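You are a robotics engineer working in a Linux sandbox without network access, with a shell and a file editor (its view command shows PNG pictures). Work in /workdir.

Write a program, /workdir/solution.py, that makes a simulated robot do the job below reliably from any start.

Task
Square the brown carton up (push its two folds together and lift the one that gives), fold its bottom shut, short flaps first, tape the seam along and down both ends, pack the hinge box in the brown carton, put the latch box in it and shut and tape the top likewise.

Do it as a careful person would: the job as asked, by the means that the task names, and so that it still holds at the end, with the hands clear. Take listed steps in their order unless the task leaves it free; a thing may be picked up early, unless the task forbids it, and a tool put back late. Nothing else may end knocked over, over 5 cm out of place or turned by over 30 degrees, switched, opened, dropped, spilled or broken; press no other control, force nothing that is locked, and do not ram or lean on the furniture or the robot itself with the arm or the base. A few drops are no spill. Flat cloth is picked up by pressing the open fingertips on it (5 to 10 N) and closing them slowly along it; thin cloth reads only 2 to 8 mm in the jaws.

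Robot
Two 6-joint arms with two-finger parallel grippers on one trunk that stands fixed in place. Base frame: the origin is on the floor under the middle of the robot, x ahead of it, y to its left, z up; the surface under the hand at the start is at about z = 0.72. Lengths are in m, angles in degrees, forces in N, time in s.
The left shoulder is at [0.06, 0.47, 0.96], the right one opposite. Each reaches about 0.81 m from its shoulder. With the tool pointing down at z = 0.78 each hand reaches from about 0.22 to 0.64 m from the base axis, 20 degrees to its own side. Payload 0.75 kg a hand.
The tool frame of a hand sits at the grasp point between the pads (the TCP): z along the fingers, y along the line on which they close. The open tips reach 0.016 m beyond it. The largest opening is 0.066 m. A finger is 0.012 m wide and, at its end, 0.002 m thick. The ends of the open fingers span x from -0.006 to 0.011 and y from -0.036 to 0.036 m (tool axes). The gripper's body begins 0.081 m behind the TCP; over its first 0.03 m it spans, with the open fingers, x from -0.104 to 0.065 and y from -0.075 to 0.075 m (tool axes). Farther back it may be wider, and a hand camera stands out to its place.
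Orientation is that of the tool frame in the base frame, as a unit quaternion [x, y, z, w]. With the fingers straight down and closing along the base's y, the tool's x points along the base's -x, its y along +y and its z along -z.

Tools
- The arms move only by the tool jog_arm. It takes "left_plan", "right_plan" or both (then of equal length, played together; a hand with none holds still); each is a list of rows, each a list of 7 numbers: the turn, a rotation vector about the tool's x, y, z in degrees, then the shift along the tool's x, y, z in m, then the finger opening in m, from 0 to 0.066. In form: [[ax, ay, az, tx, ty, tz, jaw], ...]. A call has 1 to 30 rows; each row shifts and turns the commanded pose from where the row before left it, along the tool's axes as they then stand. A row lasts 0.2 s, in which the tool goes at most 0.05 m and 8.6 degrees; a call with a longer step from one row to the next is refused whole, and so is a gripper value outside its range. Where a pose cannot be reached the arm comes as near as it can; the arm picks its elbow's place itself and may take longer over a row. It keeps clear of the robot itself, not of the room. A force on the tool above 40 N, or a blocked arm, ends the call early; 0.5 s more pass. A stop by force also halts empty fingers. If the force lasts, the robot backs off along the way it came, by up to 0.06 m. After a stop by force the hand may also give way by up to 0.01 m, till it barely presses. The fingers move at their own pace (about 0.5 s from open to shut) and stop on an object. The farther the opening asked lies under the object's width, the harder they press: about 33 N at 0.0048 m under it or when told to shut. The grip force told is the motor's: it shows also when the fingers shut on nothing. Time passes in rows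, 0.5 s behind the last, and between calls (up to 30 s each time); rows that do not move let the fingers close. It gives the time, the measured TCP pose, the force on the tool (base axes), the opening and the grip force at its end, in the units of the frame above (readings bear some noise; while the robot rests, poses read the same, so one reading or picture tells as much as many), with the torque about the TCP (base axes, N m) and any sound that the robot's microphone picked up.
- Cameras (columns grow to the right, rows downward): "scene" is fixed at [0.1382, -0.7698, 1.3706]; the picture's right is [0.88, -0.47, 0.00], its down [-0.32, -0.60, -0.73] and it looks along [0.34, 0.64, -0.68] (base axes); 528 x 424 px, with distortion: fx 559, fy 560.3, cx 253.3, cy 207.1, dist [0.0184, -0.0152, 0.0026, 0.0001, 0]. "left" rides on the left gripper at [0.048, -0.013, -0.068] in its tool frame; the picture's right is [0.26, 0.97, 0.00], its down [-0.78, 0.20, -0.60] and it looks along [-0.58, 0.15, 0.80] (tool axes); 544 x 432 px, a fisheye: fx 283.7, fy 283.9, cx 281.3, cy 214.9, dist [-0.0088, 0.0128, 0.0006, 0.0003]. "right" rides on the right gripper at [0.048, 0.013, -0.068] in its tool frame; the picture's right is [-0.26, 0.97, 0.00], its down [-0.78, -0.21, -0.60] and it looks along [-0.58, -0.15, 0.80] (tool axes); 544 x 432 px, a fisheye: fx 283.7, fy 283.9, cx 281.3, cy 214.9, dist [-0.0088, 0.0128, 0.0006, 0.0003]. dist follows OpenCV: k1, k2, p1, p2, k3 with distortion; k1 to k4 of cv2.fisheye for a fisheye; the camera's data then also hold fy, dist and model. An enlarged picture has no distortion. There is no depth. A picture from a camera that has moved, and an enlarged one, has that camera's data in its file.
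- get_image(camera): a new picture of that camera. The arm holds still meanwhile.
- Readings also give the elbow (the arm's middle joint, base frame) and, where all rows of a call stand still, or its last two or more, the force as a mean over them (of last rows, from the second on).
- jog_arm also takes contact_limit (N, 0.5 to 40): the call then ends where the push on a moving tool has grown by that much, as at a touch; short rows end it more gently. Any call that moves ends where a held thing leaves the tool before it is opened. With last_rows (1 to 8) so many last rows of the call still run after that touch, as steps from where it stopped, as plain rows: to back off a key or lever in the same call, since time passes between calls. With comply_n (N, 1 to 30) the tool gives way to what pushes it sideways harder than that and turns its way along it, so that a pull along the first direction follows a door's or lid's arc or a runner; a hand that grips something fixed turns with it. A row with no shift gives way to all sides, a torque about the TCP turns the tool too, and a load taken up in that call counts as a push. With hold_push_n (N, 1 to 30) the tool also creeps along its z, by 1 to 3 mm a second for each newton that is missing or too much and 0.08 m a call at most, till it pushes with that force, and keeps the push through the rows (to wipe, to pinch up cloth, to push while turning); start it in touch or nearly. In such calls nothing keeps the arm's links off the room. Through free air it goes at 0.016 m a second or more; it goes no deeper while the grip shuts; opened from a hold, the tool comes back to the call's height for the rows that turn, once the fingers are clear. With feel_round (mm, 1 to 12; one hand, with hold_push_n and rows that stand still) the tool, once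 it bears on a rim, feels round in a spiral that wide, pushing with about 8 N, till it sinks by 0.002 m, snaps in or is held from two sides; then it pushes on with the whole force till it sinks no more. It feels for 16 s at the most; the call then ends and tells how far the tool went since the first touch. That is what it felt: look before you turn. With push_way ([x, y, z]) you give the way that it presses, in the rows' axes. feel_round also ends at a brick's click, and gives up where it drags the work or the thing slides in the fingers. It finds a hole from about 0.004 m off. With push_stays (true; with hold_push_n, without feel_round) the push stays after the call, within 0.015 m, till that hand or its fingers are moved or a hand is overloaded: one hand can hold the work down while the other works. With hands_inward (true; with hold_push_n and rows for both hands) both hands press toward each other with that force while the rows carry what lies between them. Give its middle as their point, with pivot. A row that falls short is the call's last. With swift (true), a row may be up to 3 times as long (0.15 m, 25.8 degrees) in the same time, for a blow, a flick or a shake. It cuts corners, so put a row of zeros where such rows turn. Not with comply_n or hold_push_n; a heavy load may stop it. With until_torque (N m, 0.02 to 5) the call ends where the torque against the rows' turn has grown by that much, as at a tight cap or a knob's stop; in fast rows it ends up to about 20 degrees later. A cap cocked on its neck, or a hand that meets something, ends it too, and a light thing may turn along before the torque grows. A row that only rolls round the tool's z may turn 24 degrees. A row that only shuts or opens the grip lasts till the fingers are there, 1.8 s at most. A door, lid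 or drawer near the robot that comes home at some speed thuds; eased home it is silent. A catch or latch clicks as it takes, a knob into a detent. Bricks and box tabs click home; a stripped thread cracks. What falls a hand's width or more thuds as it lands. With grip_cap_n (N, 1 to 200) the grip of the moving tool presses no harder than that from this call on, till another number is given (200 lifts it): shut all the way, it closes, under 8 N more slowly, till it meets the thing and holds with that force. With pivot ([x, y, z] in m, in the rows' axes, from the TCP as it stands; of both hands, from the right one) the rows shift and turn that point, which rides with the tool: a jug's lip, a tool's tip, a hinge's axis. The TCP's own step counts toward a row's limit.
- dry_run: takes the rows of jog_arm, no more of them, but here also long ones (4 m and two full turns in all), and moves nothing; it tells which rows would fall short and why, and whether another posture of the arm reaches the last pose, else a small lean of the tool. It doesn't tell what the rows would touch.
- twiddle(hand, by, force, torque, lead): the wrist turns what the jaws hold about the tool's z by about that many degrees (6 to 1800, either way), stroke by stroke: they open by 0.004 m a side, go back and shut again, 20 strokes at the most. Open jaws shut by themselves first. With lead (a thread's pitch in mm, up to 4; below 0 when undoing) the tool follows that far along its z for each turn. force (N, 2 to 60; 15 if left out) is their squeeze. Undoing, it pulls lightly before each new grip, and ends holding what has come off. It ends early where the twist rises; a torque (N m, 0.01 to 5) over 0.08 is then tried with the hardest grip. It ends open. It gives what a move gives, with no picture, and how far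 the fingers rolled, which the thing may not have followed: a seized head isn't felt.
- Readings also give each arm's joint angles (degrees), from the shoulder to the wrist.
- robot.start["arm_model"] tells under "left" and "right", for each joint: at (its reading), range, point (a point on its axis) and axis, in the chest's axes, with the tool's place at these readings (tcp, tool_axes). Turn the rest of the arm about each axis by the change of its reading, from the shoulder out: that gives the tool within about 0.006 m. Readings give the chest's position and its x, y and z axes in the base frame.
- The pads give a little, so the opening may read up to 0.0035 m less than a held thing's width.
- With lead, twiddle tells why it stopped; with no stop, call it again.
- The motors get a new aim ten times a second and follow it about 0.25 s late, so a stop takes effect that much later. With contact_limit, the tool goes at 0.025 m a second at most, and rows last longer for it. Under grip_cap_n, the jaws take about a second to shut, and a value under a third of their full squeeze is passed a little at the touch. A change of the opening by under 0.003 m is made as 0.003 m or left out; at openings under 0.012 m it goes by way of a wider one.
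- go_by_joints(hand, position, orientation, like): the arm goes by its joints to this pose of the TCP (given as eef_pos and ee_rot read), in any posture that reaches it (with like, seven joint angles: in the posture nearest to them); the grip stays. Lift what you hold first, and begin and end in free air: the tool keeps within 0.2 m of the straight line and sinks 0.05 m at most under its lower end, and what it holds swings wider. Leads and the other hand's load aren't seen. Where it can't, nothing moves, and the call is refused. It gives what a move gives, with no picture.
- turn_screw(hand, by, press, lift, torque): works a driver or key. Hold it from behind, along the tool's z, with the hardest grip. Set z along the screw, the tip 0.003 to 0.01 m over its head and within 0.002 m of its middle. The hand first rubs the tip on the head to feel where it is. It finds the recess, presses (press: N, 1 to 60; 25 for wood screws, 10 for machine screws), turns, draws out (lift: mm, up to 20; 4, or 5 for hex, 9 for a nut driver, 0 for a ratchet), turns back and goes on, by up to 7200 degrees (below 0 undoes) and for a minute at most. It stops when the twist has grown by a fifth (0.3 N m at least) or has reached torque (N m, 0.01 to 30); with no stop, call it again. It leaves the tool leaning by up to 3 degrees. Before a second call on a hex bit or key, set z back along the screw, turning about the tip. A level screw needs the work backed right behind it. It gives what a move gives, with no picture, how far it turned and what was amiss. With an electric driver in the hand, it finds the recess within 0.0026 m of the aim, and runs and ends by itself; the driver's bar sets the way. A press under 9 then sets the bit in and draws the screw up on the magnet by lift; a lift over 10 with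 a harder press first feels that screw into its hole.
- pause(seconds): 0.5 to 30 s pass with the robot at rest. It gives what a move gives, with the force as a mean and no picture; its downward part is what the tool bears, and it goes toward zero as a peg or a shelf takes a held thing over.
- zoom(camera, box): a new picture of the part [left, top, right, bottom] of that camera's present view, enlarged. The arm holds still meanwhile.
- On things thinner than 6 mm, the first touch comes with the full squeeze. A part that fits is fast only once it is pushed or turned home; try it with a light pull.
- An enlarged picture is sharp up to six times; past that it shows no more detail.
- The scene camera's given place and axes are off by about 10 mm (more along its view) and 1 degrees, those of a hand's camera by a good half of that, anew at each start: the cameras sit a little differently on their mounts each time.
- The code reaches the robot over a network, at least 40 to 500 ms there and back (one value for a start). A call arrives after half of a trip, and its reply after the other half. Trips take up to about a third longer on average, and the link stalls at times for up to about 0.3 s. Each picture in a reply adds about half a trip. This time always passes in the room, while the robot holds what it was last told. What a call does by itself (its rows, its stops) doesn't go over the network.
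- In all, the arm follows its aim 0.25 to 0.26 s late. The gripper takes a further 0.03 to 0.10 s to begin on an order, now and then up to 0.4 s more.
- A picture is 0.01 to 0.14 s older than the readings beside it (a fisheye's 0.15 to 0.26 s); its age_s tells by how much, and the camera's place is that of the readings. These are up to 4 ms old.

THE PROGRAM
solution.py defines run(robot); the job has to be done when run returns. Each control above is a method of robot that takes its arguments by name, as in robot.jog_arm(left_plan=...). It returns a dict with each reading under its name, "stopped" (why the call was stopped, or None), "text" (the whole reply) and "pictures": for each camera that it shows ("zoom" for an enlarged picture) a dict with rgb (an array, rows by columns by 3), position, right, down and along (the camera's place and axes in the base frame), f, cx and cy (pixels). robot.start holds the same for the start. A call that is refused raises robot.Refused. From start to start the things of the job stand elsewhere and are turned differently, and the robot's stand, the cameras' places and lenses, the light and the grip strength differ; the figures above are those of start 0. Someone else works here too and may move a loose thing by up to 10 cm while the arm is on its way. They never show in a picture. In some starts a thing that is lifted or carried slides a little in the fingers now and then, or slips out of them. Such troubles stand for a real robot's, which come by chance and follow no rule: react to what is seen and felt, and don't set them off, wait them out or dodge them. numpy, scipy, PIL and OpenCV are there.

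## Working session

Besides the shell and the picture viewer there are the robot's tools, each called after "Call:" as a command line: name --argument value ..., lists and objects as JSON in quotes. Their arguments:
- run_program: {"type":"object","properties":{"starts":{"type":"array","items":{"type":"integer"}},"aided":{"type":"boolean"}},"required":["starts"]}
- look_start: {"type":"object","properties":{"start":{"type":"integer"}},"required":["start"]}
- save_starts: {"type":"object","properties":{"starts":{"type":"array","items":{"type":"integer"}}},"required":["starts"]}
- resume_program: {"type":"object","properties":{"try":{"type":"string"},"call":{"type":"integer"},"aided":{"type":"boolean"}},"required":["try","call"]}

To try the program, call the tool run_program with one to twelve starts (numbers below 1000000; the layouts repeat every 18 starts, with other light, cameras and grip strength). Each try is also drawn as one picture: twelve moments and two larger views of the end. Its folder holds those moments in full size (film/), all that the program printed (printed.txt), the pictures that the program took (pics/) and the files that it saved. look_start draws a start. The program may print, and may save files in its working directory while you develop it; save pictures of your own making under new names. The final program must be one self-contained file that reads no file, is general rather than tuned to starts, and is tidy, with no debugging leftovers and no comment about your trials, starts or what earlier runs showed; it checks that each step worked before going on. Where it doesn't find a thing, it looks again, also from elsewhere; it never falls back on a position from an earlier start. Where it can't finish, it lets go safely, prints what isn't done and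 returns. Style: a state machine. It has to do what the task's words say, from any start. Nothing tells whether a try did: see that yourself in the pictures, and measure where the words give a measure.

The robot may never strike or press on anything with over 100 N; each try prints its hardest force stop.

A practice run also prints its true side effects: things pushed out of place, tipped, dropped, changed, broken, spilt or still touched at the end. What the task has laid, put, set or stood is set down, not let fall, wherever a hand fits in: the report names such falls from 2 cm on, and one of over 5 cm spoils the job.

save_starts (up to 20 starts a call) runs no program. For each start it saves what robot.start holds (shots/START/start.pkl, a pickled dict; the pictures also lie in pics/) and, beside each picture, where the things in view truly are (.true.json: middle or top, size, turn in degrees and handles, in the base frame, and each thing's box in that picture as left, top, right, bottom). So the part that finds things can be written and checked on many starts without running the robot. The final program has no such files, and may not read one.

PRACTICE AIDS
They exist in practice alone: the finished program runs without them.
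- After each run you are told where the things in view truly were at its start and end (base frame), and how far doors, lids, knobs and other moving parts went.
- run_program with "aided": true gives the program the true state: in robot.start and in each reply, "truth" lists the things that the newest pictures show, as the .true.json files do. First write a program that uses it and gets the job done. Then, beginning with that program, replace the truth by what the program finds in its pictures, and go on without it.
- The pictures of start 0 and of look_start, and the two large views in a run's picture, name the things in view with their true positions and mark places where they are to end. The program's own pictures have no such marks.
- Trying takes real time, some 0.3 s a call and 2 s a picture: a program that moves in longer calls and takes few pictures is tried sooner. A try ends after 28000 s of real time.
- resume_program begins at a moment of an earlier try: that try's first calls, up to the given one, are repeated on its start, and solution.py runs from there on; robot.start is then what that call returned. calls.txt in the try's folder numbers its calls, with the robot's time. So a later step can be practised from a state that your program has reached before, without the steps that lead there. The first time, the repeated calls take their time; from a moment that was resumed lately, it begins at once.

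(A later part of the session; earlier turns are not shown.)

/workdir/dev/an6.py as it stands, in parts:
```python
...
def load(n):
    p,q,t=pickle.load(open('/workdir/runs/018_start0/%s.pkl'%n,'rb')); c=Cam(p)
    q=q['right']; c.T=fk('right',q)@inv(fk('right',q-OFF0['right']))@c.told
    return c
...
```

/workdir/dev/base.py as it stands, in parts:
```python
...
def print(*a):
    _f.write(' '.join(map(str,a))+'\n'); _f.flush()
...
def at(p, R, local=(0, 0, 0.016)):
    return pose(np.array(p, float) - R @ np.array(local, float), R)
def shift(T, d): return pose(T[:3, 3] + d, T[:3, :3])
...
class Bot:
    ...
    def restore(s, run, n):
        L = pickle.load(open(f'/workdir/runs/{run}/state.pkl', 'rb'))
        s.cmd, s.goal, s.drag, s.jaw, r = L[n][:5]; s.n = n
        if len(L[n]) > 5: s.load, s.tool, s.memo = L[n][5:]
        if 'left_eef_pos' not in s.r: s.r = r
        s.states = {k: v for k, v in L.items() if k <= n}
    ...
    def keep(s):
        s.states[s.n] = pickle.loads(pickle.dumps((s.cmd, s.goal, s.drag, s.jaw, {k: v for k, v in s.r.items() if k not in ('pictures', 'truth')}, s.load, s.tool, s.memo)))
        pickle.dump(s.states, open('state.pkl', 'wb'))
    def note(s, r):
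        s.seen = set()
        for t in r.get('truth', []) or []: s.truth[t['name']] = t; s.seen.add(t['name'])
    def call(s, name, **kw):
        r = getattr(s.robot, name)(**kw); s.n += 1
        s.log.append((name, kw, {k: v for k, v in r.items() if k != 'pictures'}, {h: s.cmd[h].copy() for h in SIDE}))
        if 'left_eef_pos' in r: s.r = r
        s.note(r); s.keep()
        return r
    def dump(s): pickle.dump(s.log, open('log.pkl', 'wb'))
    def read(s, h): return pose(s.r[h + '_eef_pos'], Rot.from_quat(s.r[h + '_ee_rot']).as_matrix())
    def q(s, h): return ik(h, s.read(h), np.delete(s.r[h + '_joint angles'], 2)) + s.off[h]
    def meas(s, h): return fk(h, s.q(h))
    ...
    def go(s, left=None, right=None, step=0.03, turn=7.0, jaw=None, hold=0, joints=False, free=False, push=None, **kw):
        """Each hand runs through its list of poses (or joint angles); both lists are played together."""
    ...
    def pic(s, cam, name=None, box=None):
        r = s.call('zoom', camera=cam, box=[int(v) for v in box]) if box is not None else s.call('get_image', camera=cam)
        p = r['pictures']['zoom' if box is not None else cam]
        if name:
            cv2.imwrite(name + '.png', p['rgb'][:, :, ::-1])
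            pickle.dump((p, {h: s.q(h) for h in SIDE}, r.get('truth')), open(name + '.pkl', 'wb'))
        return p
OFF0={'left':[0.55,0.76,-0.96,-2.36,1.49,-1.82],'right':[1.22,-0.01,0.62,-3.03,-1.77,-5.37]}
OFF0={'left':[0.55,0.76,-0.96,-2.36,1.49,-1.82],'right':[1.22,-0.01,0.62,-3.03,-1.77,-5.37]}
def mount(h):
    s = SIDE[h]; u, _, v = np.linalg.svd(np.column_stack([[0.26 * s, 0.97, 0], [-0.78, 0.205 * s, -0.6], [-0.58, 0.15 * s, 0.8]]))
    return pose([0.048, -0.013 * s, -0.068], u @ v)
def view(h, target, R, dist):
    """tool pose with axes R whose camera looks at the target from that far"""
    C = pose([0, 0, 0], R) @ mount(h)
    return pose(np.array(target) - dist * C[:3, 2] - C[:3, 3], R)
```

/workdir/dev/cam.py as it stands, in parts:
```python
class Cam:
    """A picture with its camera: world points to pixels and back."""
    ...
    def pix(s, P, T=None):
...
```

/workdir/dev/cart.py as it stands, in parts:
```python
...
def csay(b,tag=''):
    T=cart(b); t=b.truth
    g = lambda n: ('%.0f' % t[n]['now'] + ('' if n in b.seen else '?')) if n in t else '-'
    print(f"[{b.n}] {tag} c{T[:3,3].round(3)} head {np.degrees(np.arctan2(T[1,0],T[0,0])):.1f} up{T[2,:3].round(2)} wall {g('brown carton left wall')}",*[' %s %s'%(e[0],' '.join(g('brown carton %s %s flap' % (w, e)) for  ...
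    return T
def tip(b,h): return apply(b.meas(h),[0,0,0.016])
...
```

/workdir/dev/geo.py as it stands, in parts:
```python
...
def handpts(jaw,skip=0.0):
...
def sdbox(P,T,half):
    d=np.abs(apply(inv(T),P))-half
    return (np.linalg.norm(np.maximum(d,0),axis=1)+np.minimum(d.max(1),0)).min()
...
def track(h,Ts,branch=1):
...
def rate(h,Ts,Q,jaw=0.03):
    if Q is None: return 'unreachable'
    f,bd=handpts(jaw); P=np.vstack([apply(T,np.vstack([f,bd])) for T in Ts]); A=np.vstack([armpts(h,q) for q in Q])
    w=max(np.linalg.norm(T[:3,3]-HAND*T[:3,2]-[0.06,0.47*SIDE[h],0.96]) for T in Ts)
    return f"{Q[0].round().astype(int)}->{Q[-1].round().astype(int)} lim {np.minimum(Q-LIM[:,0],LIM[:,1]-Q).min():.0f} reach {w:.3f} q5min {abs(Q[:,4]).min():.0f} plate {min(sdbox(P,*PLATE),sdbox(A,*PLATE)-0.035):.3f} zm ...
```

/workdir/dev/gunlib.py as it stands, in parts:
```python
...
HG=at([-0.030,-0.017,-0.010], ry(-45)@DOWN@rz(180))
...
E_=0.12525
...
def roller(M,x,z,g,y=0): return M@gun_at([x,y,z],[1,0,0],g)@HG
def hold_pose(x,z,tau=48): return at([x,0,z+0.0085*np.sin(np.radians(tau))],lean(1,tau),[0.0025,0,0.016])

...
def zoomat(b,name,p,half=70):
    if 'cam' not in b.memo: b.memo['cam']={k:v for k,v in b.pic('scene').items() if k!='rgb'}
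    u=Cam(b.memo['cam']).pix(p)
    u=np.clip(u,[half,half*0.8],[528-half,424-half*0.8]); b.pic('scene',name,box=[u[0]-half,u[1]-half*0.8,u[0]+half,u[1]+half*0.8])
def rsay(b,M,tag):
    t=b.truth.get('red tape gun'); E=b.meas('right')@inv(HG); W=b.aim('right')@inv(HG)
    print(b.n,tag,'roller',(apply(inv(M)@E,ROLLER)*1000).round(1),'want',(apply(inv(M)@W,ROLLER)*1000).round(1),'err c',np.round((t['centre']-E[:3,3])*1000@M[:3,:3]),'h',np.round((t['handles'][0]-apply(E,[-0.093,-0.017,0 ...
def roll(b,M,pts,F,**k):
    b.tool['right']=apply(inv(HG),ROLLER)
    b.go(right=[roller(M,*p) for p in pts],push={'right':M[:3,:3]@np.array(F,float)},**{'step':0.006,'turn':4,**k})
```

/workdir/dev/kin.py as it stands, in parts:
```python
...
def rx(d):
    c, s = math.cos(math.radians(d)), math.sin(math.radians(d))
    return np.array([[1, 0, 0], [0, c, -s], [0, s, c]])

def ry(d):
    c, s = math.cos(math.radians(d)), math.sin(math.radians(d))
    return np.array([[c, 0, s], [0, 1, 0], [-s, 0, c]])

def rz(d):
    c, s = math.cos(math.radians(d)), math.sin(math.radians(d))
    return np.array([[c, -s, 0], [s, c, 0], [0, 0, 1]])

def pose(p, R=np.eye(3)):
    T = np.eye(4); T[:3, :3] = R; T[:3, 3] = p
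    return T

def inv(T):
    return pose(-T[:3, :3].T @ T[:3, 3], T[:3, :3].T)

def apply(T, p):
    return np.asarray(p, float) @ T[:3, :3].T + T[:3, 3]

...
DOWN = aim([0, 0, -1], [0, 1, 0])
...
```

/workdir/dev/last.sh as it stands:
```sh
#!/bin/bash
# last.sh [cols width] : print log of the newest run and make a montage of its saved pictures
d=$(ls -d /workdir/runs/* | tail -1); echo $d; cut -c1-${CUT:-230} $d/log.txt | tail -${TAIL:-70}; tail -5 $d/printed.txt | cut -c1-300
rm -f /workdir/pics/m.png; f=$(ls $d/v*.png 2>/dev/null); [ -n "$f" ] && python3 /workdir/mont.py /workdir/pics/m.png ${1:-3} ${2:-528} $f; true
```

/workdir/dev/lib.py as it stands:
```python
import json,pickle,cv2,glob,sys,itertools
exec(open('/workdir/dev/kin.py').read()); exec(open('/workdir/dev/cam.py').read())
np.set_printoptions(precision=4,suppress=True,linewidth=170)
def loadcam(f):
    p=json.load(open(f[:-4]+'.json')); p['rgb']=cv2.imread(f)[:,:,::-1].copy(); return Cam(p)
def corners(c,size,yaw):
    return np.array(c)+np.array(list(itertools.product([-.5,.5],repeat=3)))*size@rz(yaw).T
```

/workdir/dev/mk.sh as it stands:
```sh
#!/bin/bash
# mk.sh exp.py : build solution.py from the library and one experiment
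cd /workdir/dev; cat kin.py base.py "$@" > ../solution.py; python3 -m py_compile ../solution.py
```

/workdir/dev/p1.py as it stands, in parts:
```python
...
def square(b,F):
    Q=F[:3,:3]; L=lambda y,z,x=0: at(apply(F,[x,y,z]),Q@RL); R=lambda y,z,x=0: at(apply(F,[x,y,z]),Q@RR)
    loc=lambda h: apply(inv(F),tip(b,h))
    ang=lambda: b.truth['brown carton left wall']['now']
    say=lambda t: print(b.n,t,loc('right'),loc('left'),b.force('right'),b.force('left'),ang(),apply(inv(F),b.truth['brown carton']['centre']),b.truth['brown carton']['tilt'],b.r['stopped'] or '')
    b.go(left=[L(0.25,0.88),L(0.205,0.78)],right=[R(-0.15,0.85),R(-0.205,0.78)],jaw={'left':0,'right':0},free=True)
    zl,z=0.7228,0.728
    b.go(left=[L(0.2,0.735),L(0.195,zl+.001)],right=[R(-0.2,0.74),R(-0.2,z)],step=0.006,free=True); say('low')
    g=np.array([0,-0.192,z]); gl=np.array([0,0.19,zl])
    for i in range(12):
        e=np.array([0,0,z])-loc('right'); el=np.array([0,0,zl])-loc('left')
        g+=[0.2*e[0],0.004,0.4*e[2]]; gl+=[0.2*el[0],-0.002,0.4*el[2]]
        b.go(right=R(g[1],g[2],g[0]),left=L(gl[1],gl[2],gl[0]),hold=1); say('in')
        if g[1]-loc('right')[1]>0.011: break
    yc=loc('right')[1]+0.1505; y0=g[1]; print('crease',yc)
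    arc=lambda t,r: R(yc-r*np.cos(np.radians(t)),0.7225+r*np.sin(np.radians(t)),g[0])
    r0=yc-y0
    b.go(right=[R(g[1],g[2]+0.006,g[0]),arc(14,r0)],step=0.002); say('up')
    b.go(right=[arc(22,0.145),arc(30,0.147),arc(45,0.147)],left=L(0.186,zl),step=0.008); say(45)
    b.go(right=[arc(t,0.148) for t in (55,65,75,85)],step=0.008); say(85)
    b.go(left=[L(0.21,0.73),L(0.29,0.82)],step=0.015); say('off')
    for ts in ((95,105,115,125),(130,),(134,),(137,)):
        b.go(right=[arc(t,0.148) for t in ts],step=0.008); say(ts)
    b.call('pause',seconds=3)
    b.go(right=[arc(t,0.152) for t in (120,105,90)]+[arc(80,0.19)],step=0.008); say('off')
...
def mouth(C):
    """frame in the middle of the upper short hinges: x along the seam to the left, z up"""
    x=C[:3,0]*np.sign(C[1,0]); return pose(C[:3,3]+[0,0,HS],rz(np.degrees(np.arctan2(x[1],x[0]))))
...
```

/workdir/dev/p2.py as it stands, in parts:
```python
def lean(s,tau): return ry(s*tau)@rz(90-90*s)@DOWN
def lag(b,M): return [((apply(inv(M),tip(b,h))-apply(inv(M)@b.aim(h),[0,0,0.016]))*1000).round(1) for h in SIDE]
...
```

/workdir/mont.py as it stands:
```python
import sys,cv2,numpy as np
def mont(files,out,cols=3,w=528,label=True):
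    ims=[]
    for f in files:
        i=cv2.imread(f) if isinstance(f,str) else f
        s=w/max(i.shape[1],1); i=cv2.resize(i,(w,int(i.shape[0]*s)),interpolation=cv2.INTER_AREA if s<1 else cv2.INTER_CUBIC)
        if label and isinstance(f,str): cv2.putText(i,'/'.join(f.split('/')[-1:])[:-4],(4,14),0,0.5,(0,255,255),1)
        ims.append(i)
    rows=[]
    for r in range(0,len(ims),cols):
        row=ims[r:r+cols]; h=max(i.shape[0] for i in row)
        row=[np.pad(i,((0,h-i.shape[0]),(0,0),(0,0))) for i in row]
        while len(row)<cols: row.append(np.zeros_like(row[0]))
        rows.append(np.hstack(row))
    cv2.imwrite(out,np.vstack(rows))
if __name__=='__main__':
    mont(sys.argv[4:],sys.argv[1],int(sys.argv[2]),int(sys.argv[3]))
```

```bash
cd /workdir; dev/last.sh 2 400
```

```text
/workdir/runs/047_start0
[102] start c[ 0.328 -0.117  0.841] head 126.0 up[-0.  0. -1.] wall 90  b 90 90 90 90  t 0 -0 1 - FL [-2.  2. 21.] FR [ 0. -0. -0.]  ['taken']
104 1 roller [-127.2    0.6  -34.4] want [-125.3   -0.   -33. ] err c [ 2. -3.  1.] h [ 3. -0.  3.] gap 0.0217 T [0.08 0.13 0.28] c [  0.   0. -42.] 
105 2 roller [-127.1    0.8  -34.2] want [-125.3   -0.   -33. ] err c [ 2. -3.  1.] h [ 3. -0.  2.] gap 0.0217 T [0.12 0.21 0.33] c [  0.   0. -42.] 
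106 3 roller [-127.     0.8  -34.7] want [-125.3   -0.   -33. ] err c [ 2. -3.  2.] h [ 2. -1.  3.] gap 0.0217 T [0.07 0.41 0.2 ] c [  0.   0. -42.] 
107 4 roller [-127.     1.   -34.5] want [-125.3   -0.   -33. ] err c [ 2. -3.  2.] h [ 3. -1.  3.] gap 0.0217 T [0.12 0.38 0.36] c [  0.   0. -42.] 
108 up roller [-127.2    1.6  -13.6] want [-125.3   -0.   -11. ] err c [ 2. -3.  1.] h [ 3. -1.  2.] gap 0.0217 T [-0.07  0.52 -0.3 ] c [  0.   0. -42.] 
109 4 roller [-127.2    1.1  -12.5] want [-125.3   -0.   -11. ] err c [ 2. -2.  2.] h [ 3. -1.  3.] gap 0.0217 T [ 0.01  0.47 -0.19] c [  0.   0. -42.] 
110 5 roller [-126.9    1.2  -11.9] want [-125.3   -0.   -11. ] err c [ 2. -3.  2.] h [ 3. -1.  3.] gap 0.0217 T [ 0.07  0.79 -0.24] c [  0.   0. -42.] 
111 6 roller [-126.3    1.1  -10.9] want [-125.3   -0.   -11. ] err c [ 2. -3.  2.] h [3. 0. 3.] gap 0.0217 T [ 0.12  0.9  -0.22] c [  0.   0. -42.] ['heard: rip']
112 7 roller [-125.6    0.8  -10. ] want [-125.3   -0.   -11. ] err c [ 2. -3.  1.] h [3. 0. 3.] gap 0.0217 T [0.   0.49 0.25] c [  1.   0. -41.] 
113 8 roller [-125.     1.1   -9.4] want [-125.3   -0.   -11. ] err c [ 1. -3.  1.] h [3. 0. 3.] gap 0.0217 T [-0.04  0.73 -0.18] c [  1.  -0. -41.] 
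116 (-0.12525, 0.003, -33) roller [-122.6   -2.9    9.3] want [-125.2    0.     3. ] err c [ 2. -2.  2.] h [3. 1. 2.] gap 0.0217 T [ 0.01 -0.02  0.13] c [  0.   0. -42.] 
117 (-0.121, 0.013, -25) roller [-117.9   -1.2   12.1] want [-121.    0.   13.] err c [ 2. -3.  2.] h [ 3. -1.  3.] gap 0.0217 T [ 0.07 -0.1   0.21] c [  0.   0. -42.] 
118 (-0.11, 0.017, -18) roller [-117.6    1.4   11.6] want [-110.    0.   17.] err c [ 2. -3.  2.] h [ 3. -0.  2.] gap 0.0217 T [0.12 0.18 0.15] c [  0.   0. -42.] ['heard: rip']
119 (-0.098, 0.017, -10) roller [-117.4    0.3   11.3] want [-98.   0.  17.] err c [ 3. -4.  1.] h [ 4. -1.  2.] gap 0.0217 T [0.2  0.6  0.14] c [  0.   0. -42.] 
120 (-0.06, 0.017, 0) roller [-59.6   1.2  15.9] want [-60.   0.  17.] err c [ 3. -2.  0.] h [ 2. -2.  1.] gap 0.0216 T [-0.12 -0.26  0.05] c [  0.   0. -42.] ['heard: rip']
```

View /workdir/pics/m.png

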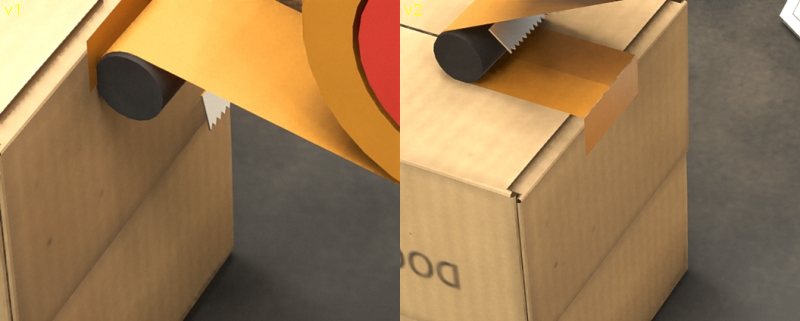

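```bash
cd /workdir/dev; cat >> gunlib.py <<'E'
def side_pose(x,y,z,tau=38): return at([x,y,z+0.0085*np.sin(np.radians(tau))],rx(tau)@rz(-90)@DOWN@rz(180),[0.0025,0,0.016])
E
cat > x3.py <<'E'
from geo import *
exec(open('p1.py').read()); exec(open('p2.py').read()); exec(open('gunlib.py').read())
for z0 in (0.8835,0.811):
  M=pose([0.328,-0.118,z0],rz(126))
  Ts=[roller(M,*p) for p in [(-E_-0.05,-0.02,-35),(-E_,-0.055,-40),(-E_,0,-20),(-0.11,0.017,0),(0.03,0.017,20),(0.11,0.017,35),(E_,0,50),(E_,-0.035,56),(E_,-0.055,56)]]; Q=track('right',Ts); print(rate('right',Ts,Q,0.022))
  print([rate('right',[T],Q[i:i+1],0.022).split('plate')[1][:6] for i,T in enumerate(Ts)])
  Ts=[M@hold_pose(0.02,z) for z in (0.08,0.005)]; print('hold',rate('left',Ts,track('left',Ts)))
  for name,R in [('a',rx(38)@rz(-90)@DOWN),('b',rx(38)@rz(90)@DOWN),('c',rx(30)@lean(1,25)),('d',rx(30)@lean(1,25)@rz(180)),('e',rx(38)@ry(15)@rz(-90)@DOWN),('f',rx(38)@ry(15)@rz(90)@DOWN)]:
    Ts=[M@at([0.04,-0.055,z],R) for z in (0.06,0.005)]; print(name,R[:,2].round(2),R[:,0].round(2),rate('left',Ts,track('left',Ts)))
E
python3 x3.py
```

```text
[ -7  11 106  62  62 -59]->[ 97  55  44 -65  96  38] lim 15 reach 0.584 q5min 37 plate 0.090 zmin 0.920
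[' 0.309', ' 0.266', ' 0.297', ' 0.294', ' 0.243', ' 0.219', ' 0.167', ' 0.110', ' 0.090']
hold [  70   26   82  -26   28 -146]->[  70   31   88  -41   18 -129] lim 29 reach 0.493 q5min 18 plate 0.070 zmin 0.883
a [ 0.    0.62 -0.79] [-0.    0.79  0.62] unreachable
b [ 0.    0.62 -0.79] [-0.   -0.79 -0.62] unreachable
c [-0.42  0.45 -0.78] [-0.91 -0.21  0.37] [ 51  32  71  35  55 169]->[ 51  36  76  39  49 163] lim 6 reach 0.525 q5min 49 plate 0.152 zmin 0.878
d [-0.42  0.45 -0.78] [ 0.91  0.21 -0.37] [ 51  32  71  35  55 -11]->[ 51  36  76  39  49 -17] lim 34 reach 0.525 q5min 49 plate 0.165 zmin 0.876
e [-0.26  0.59 -0.76] [-0.    0.79  0.62] [48 41 56 40 73 80]->[48 44 62 42 67 75] lim 26 reach 0.560 q5min 67 plate 0.174 zmin 0.881
f [-0.26  0.59 -0.76] [-0.   -0.79 -0.62] [  48   41   56   40   73 -100]->[  48   44   62   42   67 -105] lim 26 reach 0.560 q5min 67 plate 0.175 zmin 0.878
[ -7  18 111  69  56 -72]->[ 97  60  48 -65  92  46] lim 10 reach 0.576 q5min 23 plate 0.018 zmin 0.848
[' 0.272', ' 0.234', ' 0.248', ' 0.235', ' 0.171', ' 0.147', ' 0.094', ' 0.038', ' 0.018']
hold [  70   31   88  -41   18 -130]->[ 70  39  90 -71  12 -98] lim 31 reach 0.476 q5min 12 plate 0.028 zmin 0.810
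a [ 0.    0.62 -0.79] [-0.    0.79  0.62] [48 64 25 38 94 86]->[48 66 31 38 87 81] lim 4 reach 0.602 q5min 87 plate 0.164 zmin 0.812
b [ 0.    0.62 -0.79] [-0.   -0.79 -0.62] [ 48  64  25  38  94 -94]->[ 48  66  31  38  87 -99] lim 4 reach 0.602 q5min 87 plate 0.167 zmin 0.809
c [-0.42  0.45 -0.78] [-0.91 -0.21  0.37] [ 51  37  77  41  47 161]->[ 51  42  79  46  41 153] lim 14 reach 0.509 q5min 41 plate 0.111 zmin 0.805
d [-0.42  0.45 -0.78] [ 0.91  0.21 -0.37] [ 51  37  77  41  47 -19]->[ 51  42  79  46  41 -27] lim 28 reach 0.509 q5min 41 plate 0.129 zmin 0.803
e [-0.26  0.59 -0.76] [-0.    0.79  0.62] [48 45 63 43 65 73]->[48 50 65 46 60 67] lim 20 reach 0.545 q5min 60 plate 0.158 zmin 0.809
f [-0.26  0.59 -0.76] [-0.   -0.79 -0.62] [  48   45   63   43   65 -107]->[  48   50   65   46   60 -113] lim 20 reach 0.545 q5min 60 plate 0.155 zmin 0.806
```

```bash
cd /workdir/dev; sed -i 's/rx(tau)@rz(-90)@DOWN@rz(180)/rx(tau)@ry(18)@rz(-90)@DOWN/; s/def side_pose(x,y,z,tau=38)/def side_pose(x,y,z,tau=41)/; s/def hold_pose(x,z,tau=48)/def hold_pose(x,z,tau=42)/' gunlib.py
cat > x1.py <<'E'
def run(robot):
    b=Bot(robot,OFF0); b.restore('043_start0',101); b.pic('scene'); M=mouth(csay(b,'start'))
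    b.load['right']=np.zeros(3); b.memo['carryright']=([0,0,4.5],apply(inv(HG),[0.02,0,0]))
    b.go(left=[M@hold_pose(0.085,0.03),M@hold_pose(0.08,0.07),M@hold_pose(0.02,0.07)],push={'left':[0,0,0]},step=0.015)
    b.go(left=M@hold_pose(0.02,0.007),step=0.01,push={'left':[0,0,-16]}); csay(b,'hold')
    def seq(L):
        for p,F in L: roll(b,M,p if isinstance(p,list) else [p],F); rsay(b,M,p[-1] if isinstance(p,list) else p)
    seq([((-E_-0.004,-0.052,-38),[0,0,0]),((-E_,-0.052,-38),[7,0,0]),((-E_,-0.008,-38),[7.5,0,0]),([(-E_-0.001,0.004,-34),(-0.121,0.016,-28),(-0.112,0.020,-22),(-0.103,0.019,-18)],[0,0,0]),((-0.102,0.017,-18),[0,0,-6]),((-0.055,0.017,-3),[1,0,-6])])
    zoomat(b,'v1',apply(M,[-0.10,0,-0.01]),60)
    b.go(left=[M@hold_pose(0.02,0.015),M@hold_pose(0.03,0.05)],push={'left':[0,0,0]},step=0.008); csay(b,'off')
    b.go(left=M@side_pose(0.04,-0.052,0.04),jaw={'left':0},joints=True,free=True)
    b.go(left=M@side_pose(0.04,-0.052,0.005),step=0.008,push={'left':[0,0,-18]}); csay(b,'side'); print(lag(b,M))
    seq([([(0.03,0.017,18),(0.102,0.017,34)],[1,0,-6]),([(0.113,0.019,40),(0.123,0.014,46),(E_+0.003,0.002,52),(E_+0.001,-0.010,55)],[0,0,0]),((E_,-0.011,55),[-7,0,0]),((E_,-0.052,57),[-7.5,0,0])])
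    b.pic('scene','v2'); b.pic('left','v3')
    seq([((E_,-0.054,48),[-4,0,0]),((E_,-0.054,42),[-4,0,0]),((E_+0.003,-0.054,35),[-4,0,0]),((E_+0.015,-0.056,35),[0,0,0]),((E_+0.04,-0.05,40),[0,0,0])])
    b.pic('left','v4')
E
./mk.sh cam.py cart.py p1.py p2.py gunlib.py x1.py
```

```text
(no output)
```

Call:
resume_program --try "043_start0" --call 101 --aided true

```text
start 0: the program ran to its end; ended at 295 s after 28 calls; force stops 0; side effects: pk carton back bottom is still touched; pk gun is still touched; picture: runs/048_start0/film.png
truly, at the start (base frame, m): brown carton middle [0.32, -0.135, 0.722], turned -90.0 degrees; hinge box middle [0.394, 0.201, 0.734], turned -170.0 degrees; brown carton inside top [0.28, -0.135, 0.798], turned -90.0 degrees; latch box middle [0.444, 0.1, 0.737], turned 175.0 degrees; brown carton left wall middle [0.32, -0.1, 0.728], turned to 2.0 degrees (shut 90.0, open 0.0); brown carton left top flap middle [0.4, -0.1, 0.728], turned to 0.0 degrees (shut 90.0, open 0.0); brown carton left bottom flap middle [0.24, -0.1, 0.728], turned to 0.0 degrees (shut 90.0, open 0.0); brown carton front top flap middle [0.404, -0.135, 0.722], turned to 0.0 degrees (shut 90.0, open 0.0); brown carton front bottom flap middle [0.236, -0.135, 0.722], turned to 0.0 degrees (shut 90.0, open 0.0); brown carton back wall middle [0.32, -0.285, 0.731], turned to 178.0 degrees (shut 90.0, open 0.0); brown carton back top flap middle [0.404, -0.285, 0.731], turned to 0.0 degrees (shut 90.0, open 0.0); brown carton back bottom flap middle [0.236, -0.285, 0.731], turned to 0.0 degrees (shut 90.0, open 0.0); brown carton right wall middle [0.32, -0.32, 0.724], turned to 2.0 degrees (shut 90.0, open 0.0); brown carton right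 top flap middle [0.4, -0.32, 0.724], turned to -0.0 degrees (shut 90.0, open 0.0); brown carton right bottom flap middle [0.24, -0.32, 0.724], turned to -0.0 degrees (shut 90.0, open 0.0); leaflet middle [0.699, -0.21, 0.853], turned -90.0 degrees
truly, at the end (base frame, m): brown carton middle [0.268, -0.163, 0.841], turned -54.0 degrees; hinge box middle [0.33, 0.357, 0.734], turned -180.0 degrees; brown carton inside top [0.33, -0.118, 0.881], turned -54.0 degrees; latch box middle [0.468, 0.355, 0.737], turned -180.0 degrees; brown carton back bottom flap middle [0.362, -0.095, 0.887], turned to 90.4 degrees (shut 90.0, open 0.0); brown carton left bottom flap middle [0.287, -0.058, 0.883], turned to 90.5 degrees (shut 90.0, open 0.0); red tape gun middle [0.205, 0.062, 0.963], turned -52.0 degrees; brown carton back wall middle [0.392, -0.073, 0.841], turned to 90.2 degrees (shut 90.0, open 0.0); brown carton left wall middle [0.265, -0.027, 0.841], turned to 89.8 degrees (shut 90.0, open 0.0); brown carton front bottom flap middle [0.299, -0.14, 0.887], turned to 90.2 degrees (shut 90.0, open 0.0); brown carton right bottom flap middle [0.373, -0.178, 0.883], turned to 90.5 degrees (shut 90.0, open 0.0); brown carton left top flap middle [0.265, -0.027, 0.761], turned to 0.0 degrees (shut 90.0, open 0.0); brown carton right wall middle [0.396, -0.209, 0.841], turned to 89.8 degrees (shut 90.0, open 0.0); brown carton front top flap middle [0.268, -0.162, 0.758], turned to 1.6 degrees (shut 90.0, open 0.0); brown carton right top flap middle [0.395, -0.209, 0.761], turned to -0.0 degrees (shut 90.0, open 0.0); leaflet middle [0.699, -0.21, 0.853], turned -90.0 degrees
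truly, parts that move: brown carton left wall turns from 90 (shut) to 0 (open) degrees: 2 at the start, 2 to 90.2 on the way, 89.8 at the end; brown carton left top flap turns from 90 (shut) to 0 (open) degrees: 0 at the start, 0 to 0 on the way, 0 at the end; brown carton left bottom flap turns from 90 (shut) to 0 (open) degrees: 0 at the start, 0 to 90.8 on the way, 90.5 at the end; brown carton front top flap turns from 90 (shut) to 0 (open) degrees: 0 at the start, 0 to 5.2 on the way, 1.6 at the end; brown carton front bottom flap turns from 90 (shut) to 0 (open) degrees: 0 at the start, 0 to 90.4 on the way, 90.2 at the end; brown carton back wall turns from 90 (shut) to 0 (open) degrees: 178 at the start, 89.8 to 178 on the way, 90.2 at the end; brown carton back top flap turns from 90 (shut) to 0 (open) degrees: 0 at the start, 0 to 0 on the way, 0 at the end; brown carton back bottom flap turns from 90 (shut) to 0 (open) degrees: 0 at the start, 0 to 90.4 on the way, 90.4 at the end
```

```bash
cd /workdir; dev/last.sh 2 528
```

```text
/workdir/runs/048_start0
[102] start c[ 0.328 -0.117  0.841] head 126.0 up[-0.  0. -1.] wall 90  b 90 90 90 90  t 0 -0 1 - FL [-2.  2. 21.] FR [ 0. -0. -0.]  ['taken']
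[104] hold c[ 0.331 -0.117  0.841] head 125.9 up[-0. -0. -1.] wall 90  b 90 90 90 90  t 0 -0 1 - FL [-4.  7. 29.] FR [-1. -0. -0.]  
105 (-0.12925, -0.052, -38) roller [-133.1    0.4  -53.1] want [-129.3   -0.   -52. ] err c [ 2. -3.  2.] h [ 3. -1.  3.] gap 0.0217 T [ 0.07 -0.04  0.27] c [ -2.  -1. -42.] 
106 (-0.12525, -0.052, -38) roller [-128.8    1.2  -54.9] want [-125.3   -0.   -52. ] err c [ 2. -3.  2.] h [ 2. -0.  2.] gap 0.0217 T [0.04 0.58 0.28] c [ -2.  -1. -42.] 
107 (-0.12525, -0.008, -38) roller [-126.7    2.6  -11.7] want [-125.3   -0.    -8. ] err c [ 1. -3.  2.] h [4. 0. 4.] gap 0.0218 T [-0.11  0.97 -0.3 ] c [ -2.  -1. -42.] ['heard: rip']
108 (-0.103, 0.019, -18) roller [-105.     0.8   17.9] want [-103.    0.   19.] err c [ 2. -3.  2.] h [ 4. -0.  2.] gap 0.0217 T [ 0.17 -0.27  0.21] c [ -3.  -1. -42.] ['heard: rip']
109 (-0.102, 0.017, -18) roller [-106.1    0.7   14.9] want [-102.    0.   17.] err c [ 3. -4.  1.] h [ 3. -1.  1.] gap 0.0218 T [ 0.22 -0.63  0.19] c [ -3.  -1. -42.] ['heard: rip']
110 (-0.055, 0.017, -3) roller [-57.2   0.2  15.9] want [-55.   0.  17.] err c [ 4. -4.  1.] h [ 2. -1.  1.] gap 0.0217 T [-0.25 -0.25  0.  ] c [ -3.  -1. -42.] ['heard: rip, rip, rip']
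[113] off c[ 0.33  -0.117  0.841] head 125.7 up[-0. -0. -1.] wall 90  b 91 91 90 90  t 0 -0 1 - FL [ 2. -5. -5.] FR [-2. -3. -4.]  
[116] side c[ 0.327 -0.12   0.841] head 125.7 up[-0. -0. -1.] wall 90  b 90 90 90 90  t 0 -0 4 - FL [-0.  6. 32.] FR [-2. -2. -4.]  
[array([ 2.4,  2.4, -4.1]), array([ 0.1,  1.5, -0.4])]
118 (0.102, 0.017, 34) roller [91.4 -3.8 16.1] want [102.  -0.  17.] err c [ 2. -4. -0.] h [ 6. -2. -3.] gap 0.0218 T [-0.01  0.59  0.18] c [ -2.   4. -42.] ['heard: snap']
119 (0.12625, -0.01, 55) roller [122.6  -0.  -13.8] want [126.3  -0.  -10. ] err c [ 2. -4. -3.] h [ 3. -3. -3.] gap 0.0217 T [ 0.08 -0.57  0.23] c [ -2.   0. -42.] ['heard: rip']
120 (0.12525, -0.011, 55) roller [118.6   1.  -16.3] want [125.3  -0.  -11. ] err c [ 2. -5. -4.] h [ 1. -2. -1.] gap 0.0218 T [ 0.21 -0.82 -0.22] c [ -2.   0. -42.] ['heard: rip']
121 (0.12525, -0.052, 57) roller [117.2  -0.6 -56.7] want [125.3  -0.  -52. ] err c [ 1. -5. -5.] h [-0. -2. -0.] gap 0.0218 T [ 0.17 -0.78 -0.3 ] c [ -2.   0. -42.] ['heard: rip']
124 (0.12525, -0.054, 48) roller [114.8   0.4 -60.3] want [125.3  -0.  -54. ] err c [ 2. -5. -5.] h [ 0. -2. -0.] gap 0.022 T [-0.07 -0.3  -0.13] c [ -2.   0. -42.] 
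125 (0.12525, -0.054, 42) roller [116.6   0.8 -58.3] want [125.3  -0.  -54. ] err c [ 2. -5. -5.] h [-0. -2. -0.] gap 0.022 T [ 0.04 -0.15 -0.25] c [ -2.   0. -42.] 
126 (0.12825, -0.054, 35) roller [123.1   0.5 -55.9] want [128.3  -0.  -54. ] err c [ 3. -5. -4.] h [-0. -1. -0.] gap 0.022 T [ 0.01 -0.29 -0.23] c [ -2.  -0. -42.] 
127 (0.14024999999999999, -0.056, 35) roller [132.9   0.7 -61.5] want [140.3  -0.  -56. ] err c [ 3. -4. -5.] h [ 0. -2. -1.] gap 0.022 T [-0.03 -0.28  0.11] c [ -2.  -0. -42.] 
128 (0.16525, -0.05, 40) roller [159.4  -0.5 -55.9] want [165.3  -0.  -50. ] err c [ 2. -5. -5.] h [-0. -2. -1.] gap 0.022 T [ 0.05 -0.52  0.18] c [ -2.  -0. -42.] 
```

View /workdir/pics/m.png

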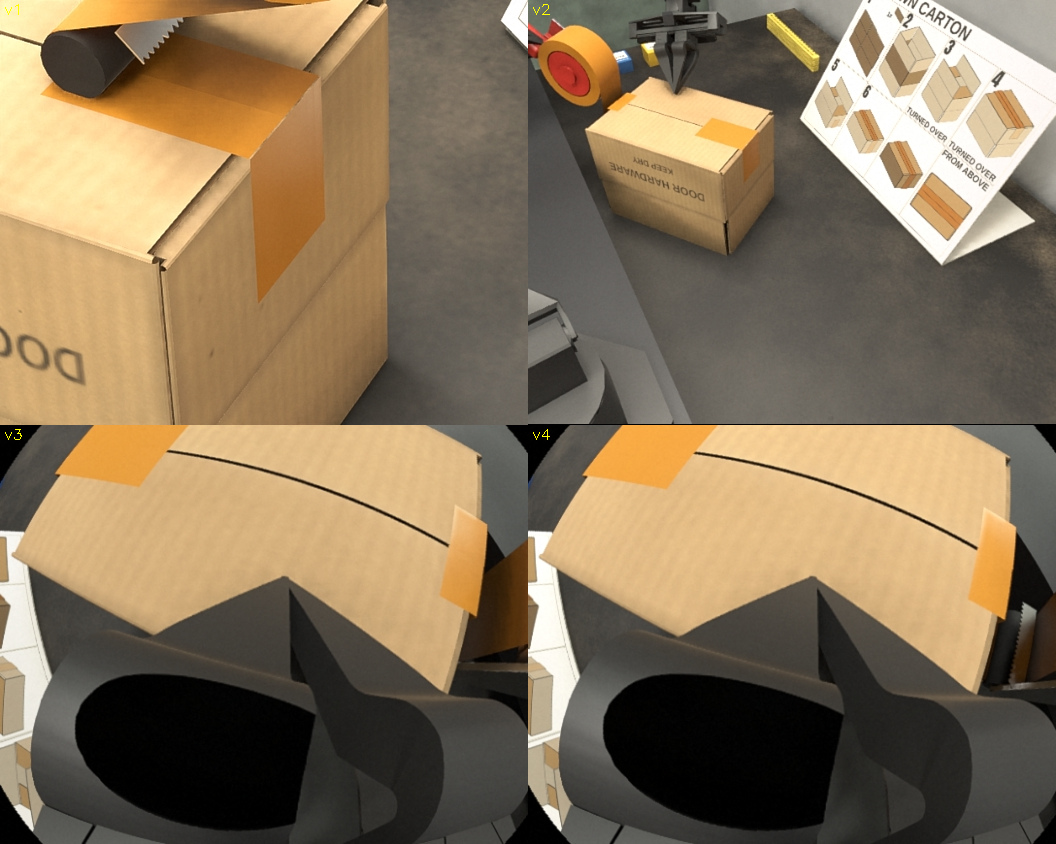

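```bash
cd /workdir/dev; python3 - <<'E'
s=open('base.py').read()
s=s.replace("        s.note(r); s.keep()\n","        s.note(r); s.keep()\n        for l in r['text'].split('\\n'):\n            if l.startswith(('heard','right hand','left hand')): print('      ~',s.n,l[:140])\n")
open('base.py','w').write(s)
s=open('gunlib.py').read()
s=s.replace(""",[l[:80] for l in b.r['text'].split('\\n') if l.startswith(('heard','stopped','right hand'))] or '')""",",b.r['stopped'] or '')")
open('gunlib.py','w').write(s)
s=open('cart.py').read()
s=s.replace(""",[l[:150] for l in b.r['text'].split('\\n') if not l.startswith(('clock', 'left_', 'right_', 'chest', 'right joints', 'left joints', 'stops so far', 'stopped in'))] or '')""",")")
open('cart.py','w').write(s)
E
cat > x3.py <<'E'
from geo import *
exec(open('p1.py').read()); exec(open('p2.py').read()); exec(open('gunlib.py').read())
exec(open('base.py').read().split("OFF0={")[-1].split('\n',1)[1])
M=pose([0.328,-0.118,0.8835],rz(126))
for tau in (40,55,70):
  for be in (15,30):
   for roll_ in (-90,90,0,180):
    R=M[:3,:3]@rx(tau)@ry(be)@rz(roll_)@DOWN; T=view('left',apply(M,[0.12,0,-0.035]),R,0.17)
    f,bd=handpts(0.066); print(tau,be,roll_,(M[:3,:3].T@(T@mount('left'))[:3,2]).round(2),apply(inv(M),T[:3,3]).round(3),rate('left',[T],track('left',[T]))[:150], round(sdbox(apply(T,np.vstack([f,bd])),M@pose([0,0,-0.08]),np.array([.113,.078,.085])),3))
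E
python3 x3.py | grep -v unreach | cut -c1-200
```

```text
40 15 -90 [-0.06  0.08 -0.99] [ 0.125 -0.006  0.05 ] [54 25 89 48 57 72]->[54 25 89 48 57 72] lim 45 reach 0.472 q5min 57 plate 0.115 zmin 0.915 0.036
40 15 90 [-0.35  0.92 -0.19] [ 0.15  -0.079 -0.019] [  44   29   98   53   56 -127]->[  44   29   98   53   56 -127] lim 41 reach 0.441 q5min 56 plate 0.116 zmin 0.842 -0.001
40 15 0 [ 0.35  0.71 -0.61] [ 0.089 -0.061  0.017] [ 48  35  79  47  62 157]->[ 48  35  79  47  62 157] lim 18 reach 0.503 q5min 62 plate 0.153 zmin 0.877 -0.003
40 15 180 [-0.77  0.28 -0.58] [ 0.186 -0.024  0.014] [ 51  19 107  54  51 -32]->[ 51  19 107  54  51 -32] lim 51 reach 0.405 q5min 51 plate 0.079 zmin 0.872 0.063
40 30 -90 [-0.27  0.05 -0.96] [ 0.143 -0.004  0.048] [ 56  16 108  64  37  56]->[ 56  16 108  64  37  56] lim 54 reach 0.404 q5min 37 plate 0.104 zmin 0.910 0.041
40 30 90 [-0.53  0.84 -0.1 ] [ 0.165 -0.072 -0.027] [  46   23  115   78   40 -150]->[  46   23  115   78   40 -150] lim 25 reach 0.373 q5min 40 plate 0.091 zmin 0.832 0.014
40 30 0 [ 0.1   0.75 -0.66] [ 0.111 -0.064  0.021] [ 48  24 100  64  43 140]->[ 48  24 100  64  43 140] lim 35 reach 0.432 q5min 43 plate 0.121 zmin 0.881 0.0
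40 30 180 [-0.9   0.14 -0.41] [ 0.198 -0.012 -0.001] [ 55  14 123  82  34 -57]->[ 55  14 123  82  34 -57] lim 55 reach 0.340 q5min 34 plate 0.058 zmin 0.857 0.072
55 15 -90 [-0.06  0.33 -0.94] [ 0.125 -0.028  0.046] [47 30 91 64 65 59]->[47 30 91 64 65 59] lim 40 reach 0.467 q5min 65 plate 0.124 zmin 0.888 0.032
55 15 90 [-0.35  0.93  0.05] [ 0.15 -0.08 -0.04] [  40   37   97   67   65 -138]->[  40   37   97   67   65 -138] lim 33 reach 0.445 q5min 65 plate 0.114 zmin 0.819 -0.001
55 15 0 [ 0.35  0.84 -0.41] [ 0.089 -0.072 -0.   ] [ 42  41  79  62  69 147]->[ 42  41  79  62  69 147] lim 28 reach 0.504 q5min 69 plate 0.155 zmin 0.860 -0.001
55 15 180 [-0.77  0.42 -0.48] [ 0.186 -0.036  0.006] [ 45  25 108  69  62 -46]->[ 45  25 108  69  62 -46] lim 45 reach 0.403 q5min 62 plate 0.080 zmin 0.865 0.063
55 30 -90 [-0.27  0.3  -0.92] [ 0.143 -0.025  0.044] [ 48  21 109  82  50  42]->[ 48  21 109  82  50  42] lim 49 reach 0.398 q5min 50 plate 0.113 zmin 0.878 0.035
55 30 90 [-0.53  0.84  0.12] [ 0.165 -0.072 -0.046] [  41   32  114   89   53 -159]->[  41   32  114   89   53 -159] lim 16 reach 0.378 q5min 53 plate 0.083 zmin 0.805 0.014
55 30 0 [ 0.1   0.89 -0.44] [ 0.111 -0.076  0.003] [ 42  31 100  80  54 129]->[ 42  31 100  80  54 129] lim 39 reach 0.433 q5min 54 plate 0.115 zmin 0.856 0.004
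55 30 180 [-0.9   0.24 -0.36] [ 0.198 -0.02  -0.005] [ 48  20 124  94  49 -67]->[ 48  20 124  94  49 -67] lim 50 reach 0.338 q5min 49 plate 0.051 zmin 0.852 0.072
70 15 -90 [-0.06  0.57 -0.82] [ 0.125 -0.048  0.036] [42 37 90 76 76 50]->[42 37 90 76 76 50] lim 33 reach 0.468 q5min 76 plate 0.130 zmin 0.848 0.023
70 15 90 [-0.35  0.89  0.29] [ 0.15  -0.076 -0.061] [  37   47   94   77   76 -145]->[  37   47   94   77   76 -145] lim 23 reach 0.456 q5min 76 plate 0.109 zmin 0.779 -0.001
70 15 0 [ 0.35  0.92 -0.17] [ 0.089 -0.079 -0.02 ] [ 39  50  76  75  78 140]->[ 39  50  76  75  78 140] lim 20 reach 0.511 q5min 78 plate 0.150 zmin 0.817 -0.004
70 15 180 [-0.77  0.53 -0.36] [ 0.186 -0.045 -0.005] [ 40  34 107  79  74 -54]->[ 40  34 107  79  74 -54] lim 36 reach 0.407 q5min 74 plate 0.079 zmin 0.833 0.063
70 30 -90 [-0.27  0.53 -0.81] [ 0.143 -0.044  0.035] [ 43  28 109  93  64  35]->[ 43  28 109  93  64  35] lim 42 reach 0.399 q5min 64 plate 0.109 zmin 0.842 0.025
70 30 90 [-0.53  0.78  0.33] [ 0.165 -0.067 -0.064] [  39   42  111   96   67 -162]->[  39   42  111   96   67 -162] lim 13 reach 0.390 q5min 67 plate 0.077 zmin 0.771 0.014
70 30 0 [ 0.1   0.98 -0.19] [ 0.111 -0.084 -0.018] [ 38  40  98  90  67 124]->[ 38  40  98  90  67 124] lim 30 reach 0.440 q5min 67 plate 0.109 zmin 0.814 0.001
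70 30 180 [-0.9   0.33 -0.28] [ 0.198 -0.027 -0.011] [ 44  29 123 100  65 -71]->[ 44  29 123 100  65 -71] lim 41 reach 0.342 q5min 65 plate 0.044 zmin 0.822 0.072
```

```bash
cd /workdir/dev; cat >> gunlib.py <<'E'
def hzoom(b,h,name,p,half=60):
    c=Cam(dict(f=283.7,fy=283.9,cx=281.3,cy=214.9,model='fisheye',dist=[-0.0088,0.0128,0.0006,0.0003],position=[0,0,0],right=[1,0,0],down=[0,1,0],along=[0,0,1]),b.meas(h)@mount(h))
    u=np.clip(c.pix(p),[half,half*0.8],[544-half,432-half*0.8]); b.pic(h,name,box=[u[0]-half,u[1]-half*0.8,u[0]+half,u[1]+half*0.8])
E
cat > x1.py <<'E'
def run(robot):
    b=Bot(robot,OFF0); b.restore('048_start0',121); b.pic('scene'); M=mouth(csay(b,'start'))
    roll(b,M,[(E_+0.002,-0.052,57)],[0,0,0])
    b.go(left=M@side_pose(0.04,-0.06,0.05),push={'left':[0,0,0]})
    R=rx(70)@ry(15)@rz(-90)@DOWN; T=pose([0.15,-0.15,0.05],R@mount('left')[:3,:3])@inv(mount('left'))
    b.go(left=[M@shift(T,[-0.05,0,0.06]),M@T],jaw={'left':0.066},free=True)
    z=lambda n: hzoom(b,'left',n,apply(M,[0.135,0,-0.04]),85)
    z('v1')
    for i,p in enumerate([(E_+0.002,-0.054,48),(E_+0.002,-0.054,40),(E_+0.012,-0.056,32),(E_+0.025,-0.056,35),(E_+0.06,-0.05,40)]):
        roll(b,M,[p],[0,0,0]); rsay(b,M,p); z('v%d'%(i+2))
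E
./mk.sh cam.py cart.py p1.py p2.py gunlib.py x1.py
```

```text
(no output)
```

Call:
resume_program --try "048_start0" --call 121 --aided true

```text
start 0: the program ran to its end; ended at 302 s after 15 calls; force stops 1, the hardest at 40 N; side effects: pk gun is still touched; picture: runs/049_start0/film.png
truly, at the start (base frame, m): brown carton middle [0.32, -0.135, 0.722], turned -90.0 degrees; hinge box middle [0.394, 0.201, 0.734], turned -170.0 degrees; brown carton inside top [0.28, -0.135, 0.798], turned -90.0 degrees; latch box middle [0.444, 0.1, 0.737], turned 175.0 degrees; brown carton left wall middle [0.32, -0.1, 0.728], turned to 2.0 degrees (shut 90.0, open 0.0); brown carton left top flap middle [0.4, -0.1, 0.728], turned to 0.0 degrees (shut 90.0, open 0.0); brown carton left bottom flap middle [0.24, -0.1, 0.728], turned to 0.0 degrees (shut 90.0, open 0.0); brown carton front top flap middle [0.404, -0.135, 0.722], turned to 0.0 degrees (shut 90.0, open 0.0); brown carton front bottom flap middle [0.236, -0.135, 0.722], turned to 0.0 degrees (shut 90.0, open 0.0); brown carton back wall middle [0.32, -0.285, 0.731], turned to 178.0 degrees (shut 90.0, open 0.0); brown carton back top flap middle [0.404, -0.285, 0.731], turned to 0.0 degrees (shut 90.0, open 0.0); brown carton back bottom flap middle [0.236, -0.285, 0.731], turned to 0.0 degrees (shut 90.0, open 0.0); brown carton right wall middle [0.32, -0.32, 0.724], turned to 2.0 degrees (shut 90.0, open 0.0); brown carton right top flap middle [0.4, -0.32, 0.724], turned to -0.0 degrees (shut 90.0, open 0.0); brown carton right bottom flap middle [0.24, -0.32, 0.724], turned to -0.0 degrees (shut 90.0, open 0.0); leaflet middle [0.699, -0.21, 0.853], turned -90.0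 degrees
truly, at the end (base frame, m): brown carton middle [0.275, -0.167, 0.841], turned -54.0 degrees; hinge box middle [0.33, 0.357, 0.734], turned -180.0 degrees; brown carton inside top [0.337, -0.122, 0.881], turned -54.0 degrees; latch box middle [0.468, 0.355, 0.737], turned -180.0 degrees; red tape gun middle [0.193, 0.08, 0.987], turned -49.0 degrees; brown carton left wall middle [0.271, -0.032, 0.841], turned to 89.8 degrees (shut 90.0, open 0.0); brown carton left bottom flap middle [0.293, -0.063, 0.883], turned to 90.1 degrees (shut 90.0, open 0.0); brown carton left top flap middle [0.271, -0.032, 0.762], turned to 0.0 degrees (shut 90.0, open 0.0); brown carton back wall middle [0.399, -0.076, 0.841], turned to 90.2 degrees (shut 90.0, open 0.0); brown carton back bottom flap middle [0.368, -0.099, 0.887], turned to 90.3 degrees (shut 90.0, open 0.0); brown carton front bottom flap middle [0.306, -0.145, 0.887], turned to 90.2 degrees (shut 90.0, open 0.0); brown carton right bottom flap middle [0.381, -0.181, 0.883], turned to 90.2 degrees (shut 90.0, open 0.0); brown carton front top flap middle [0.276, -0.167, 0.758], turned to 0.9 degrees (shut 90.0, open 0.0); brown carton right wall middle [0.404, -0.212, 0.841], turned to 89.8 degrees (shut 90.0, open 0.0); brown carton right top flap middle [0.403, -0.212, 0.762], turned to -0.0 degrees (shut 90.0, open 0.0)
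truly, parts that move: brown carton left wall turns from 90 (shut) to 0 (open) degrees: 2 at the start, 2 to 90.2 on the way, 89.8 at the end; brown carton left top flap turns from 90 (shut) to 0 (open) degrees: 0 at the start, 0 to 0 on the way, 0 at the end; brown carton left bottom flap turns from 90 (shut) to 0 (open) degrees: 0 at the start, 0 to 90.8 on the way, 90.1 at the end; brown carton front top flap turns from 90 (shut) to 0 (open) degrees: 0 at the start, 0 to 5.2 on the way, 0.9 at the end; brown carton front bottom flap turns from 90 (shut) to 0 (open) degrees: 0 at the start, 0 to 90.4 on the way, 90.2 at the end; brown carton back wall turns from 90 (shut) to 0 (open) degrees: 178 at the start, 89.8 to 178 on the way, 90.2 at the end; brown carton back top flap turns from 90 (shut) to 0 (open) degrees: 0 at the start, 0 to 0 on the way, 0 at the end; brown carton back bottom flap turns from 90 (shut) to 0 (open) degrees: 0 at the start, 0 to 90.4 on the way, 90.3 at the end
```

```bash
cd /workdir; dev/last.sh 3 400
```

```text
/workdir/runs/049_start0
[122] start c[ 0.329 -0.118  0.841] head 125.8 up[ 0. -0. -1.] wall 90  b 90 90 90 90  t 0 -0 2 - FL [-2.  2. 30.] FR [-3. -2. -2.] 
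127 (0.12725, -0.054, 48) roller [117.6   5.1 -84.8] want [117.6   5.1 -84.8] err c [ 0. -5. -4.] h [-1. -3. -0.] gap 0.0218 T [ 0.11 -0.53  0.15] c [ -7.  -4. -42.] stopped in row 4 (right hand): the force on the tool passed its 
129 (0.12725, -0.054, 40) roller [128.7  -3.1 -39.6] want [127.3  -0.  -54. ] err c [ 3. -5. -4.] h [ 1. -2. -1.] gap 0.0218 T [ 0.03  0.02 -0.18] c [ -7.  -4. -42.] 
131 (0.13725, -0.056, 32) roller [138.7  -3.4 -41.4] want [137.3  -0.  -56. ] err c [ 3. -5. -5.] h [-0. -2. -1.] gap 0.0218 T [ 0.01  0.04 -0.12] c [ -7.  -4. -42.] 
133 (0.15025, -0.056, 35) roller [153.   -2.5 -38.8] want [150.3  -0.  -56. ] err c [ 2. -5. -5.] h [ 0. -3. -2.] gap 0.0218 T [ 0.11 -0.48  0.15] c [ -7.  -4. -42.] 
135 (0.18525, -0.05, 40) roller [187.   -3.7 -33.1] want [185.3  -0.  -50. ] err c [ 2. -5. -4.] h [ 1. -2. -1.] gap 0.0218 T [ 0.05 -0.52  0.21] c [ -7.  -4. -42.] 
```

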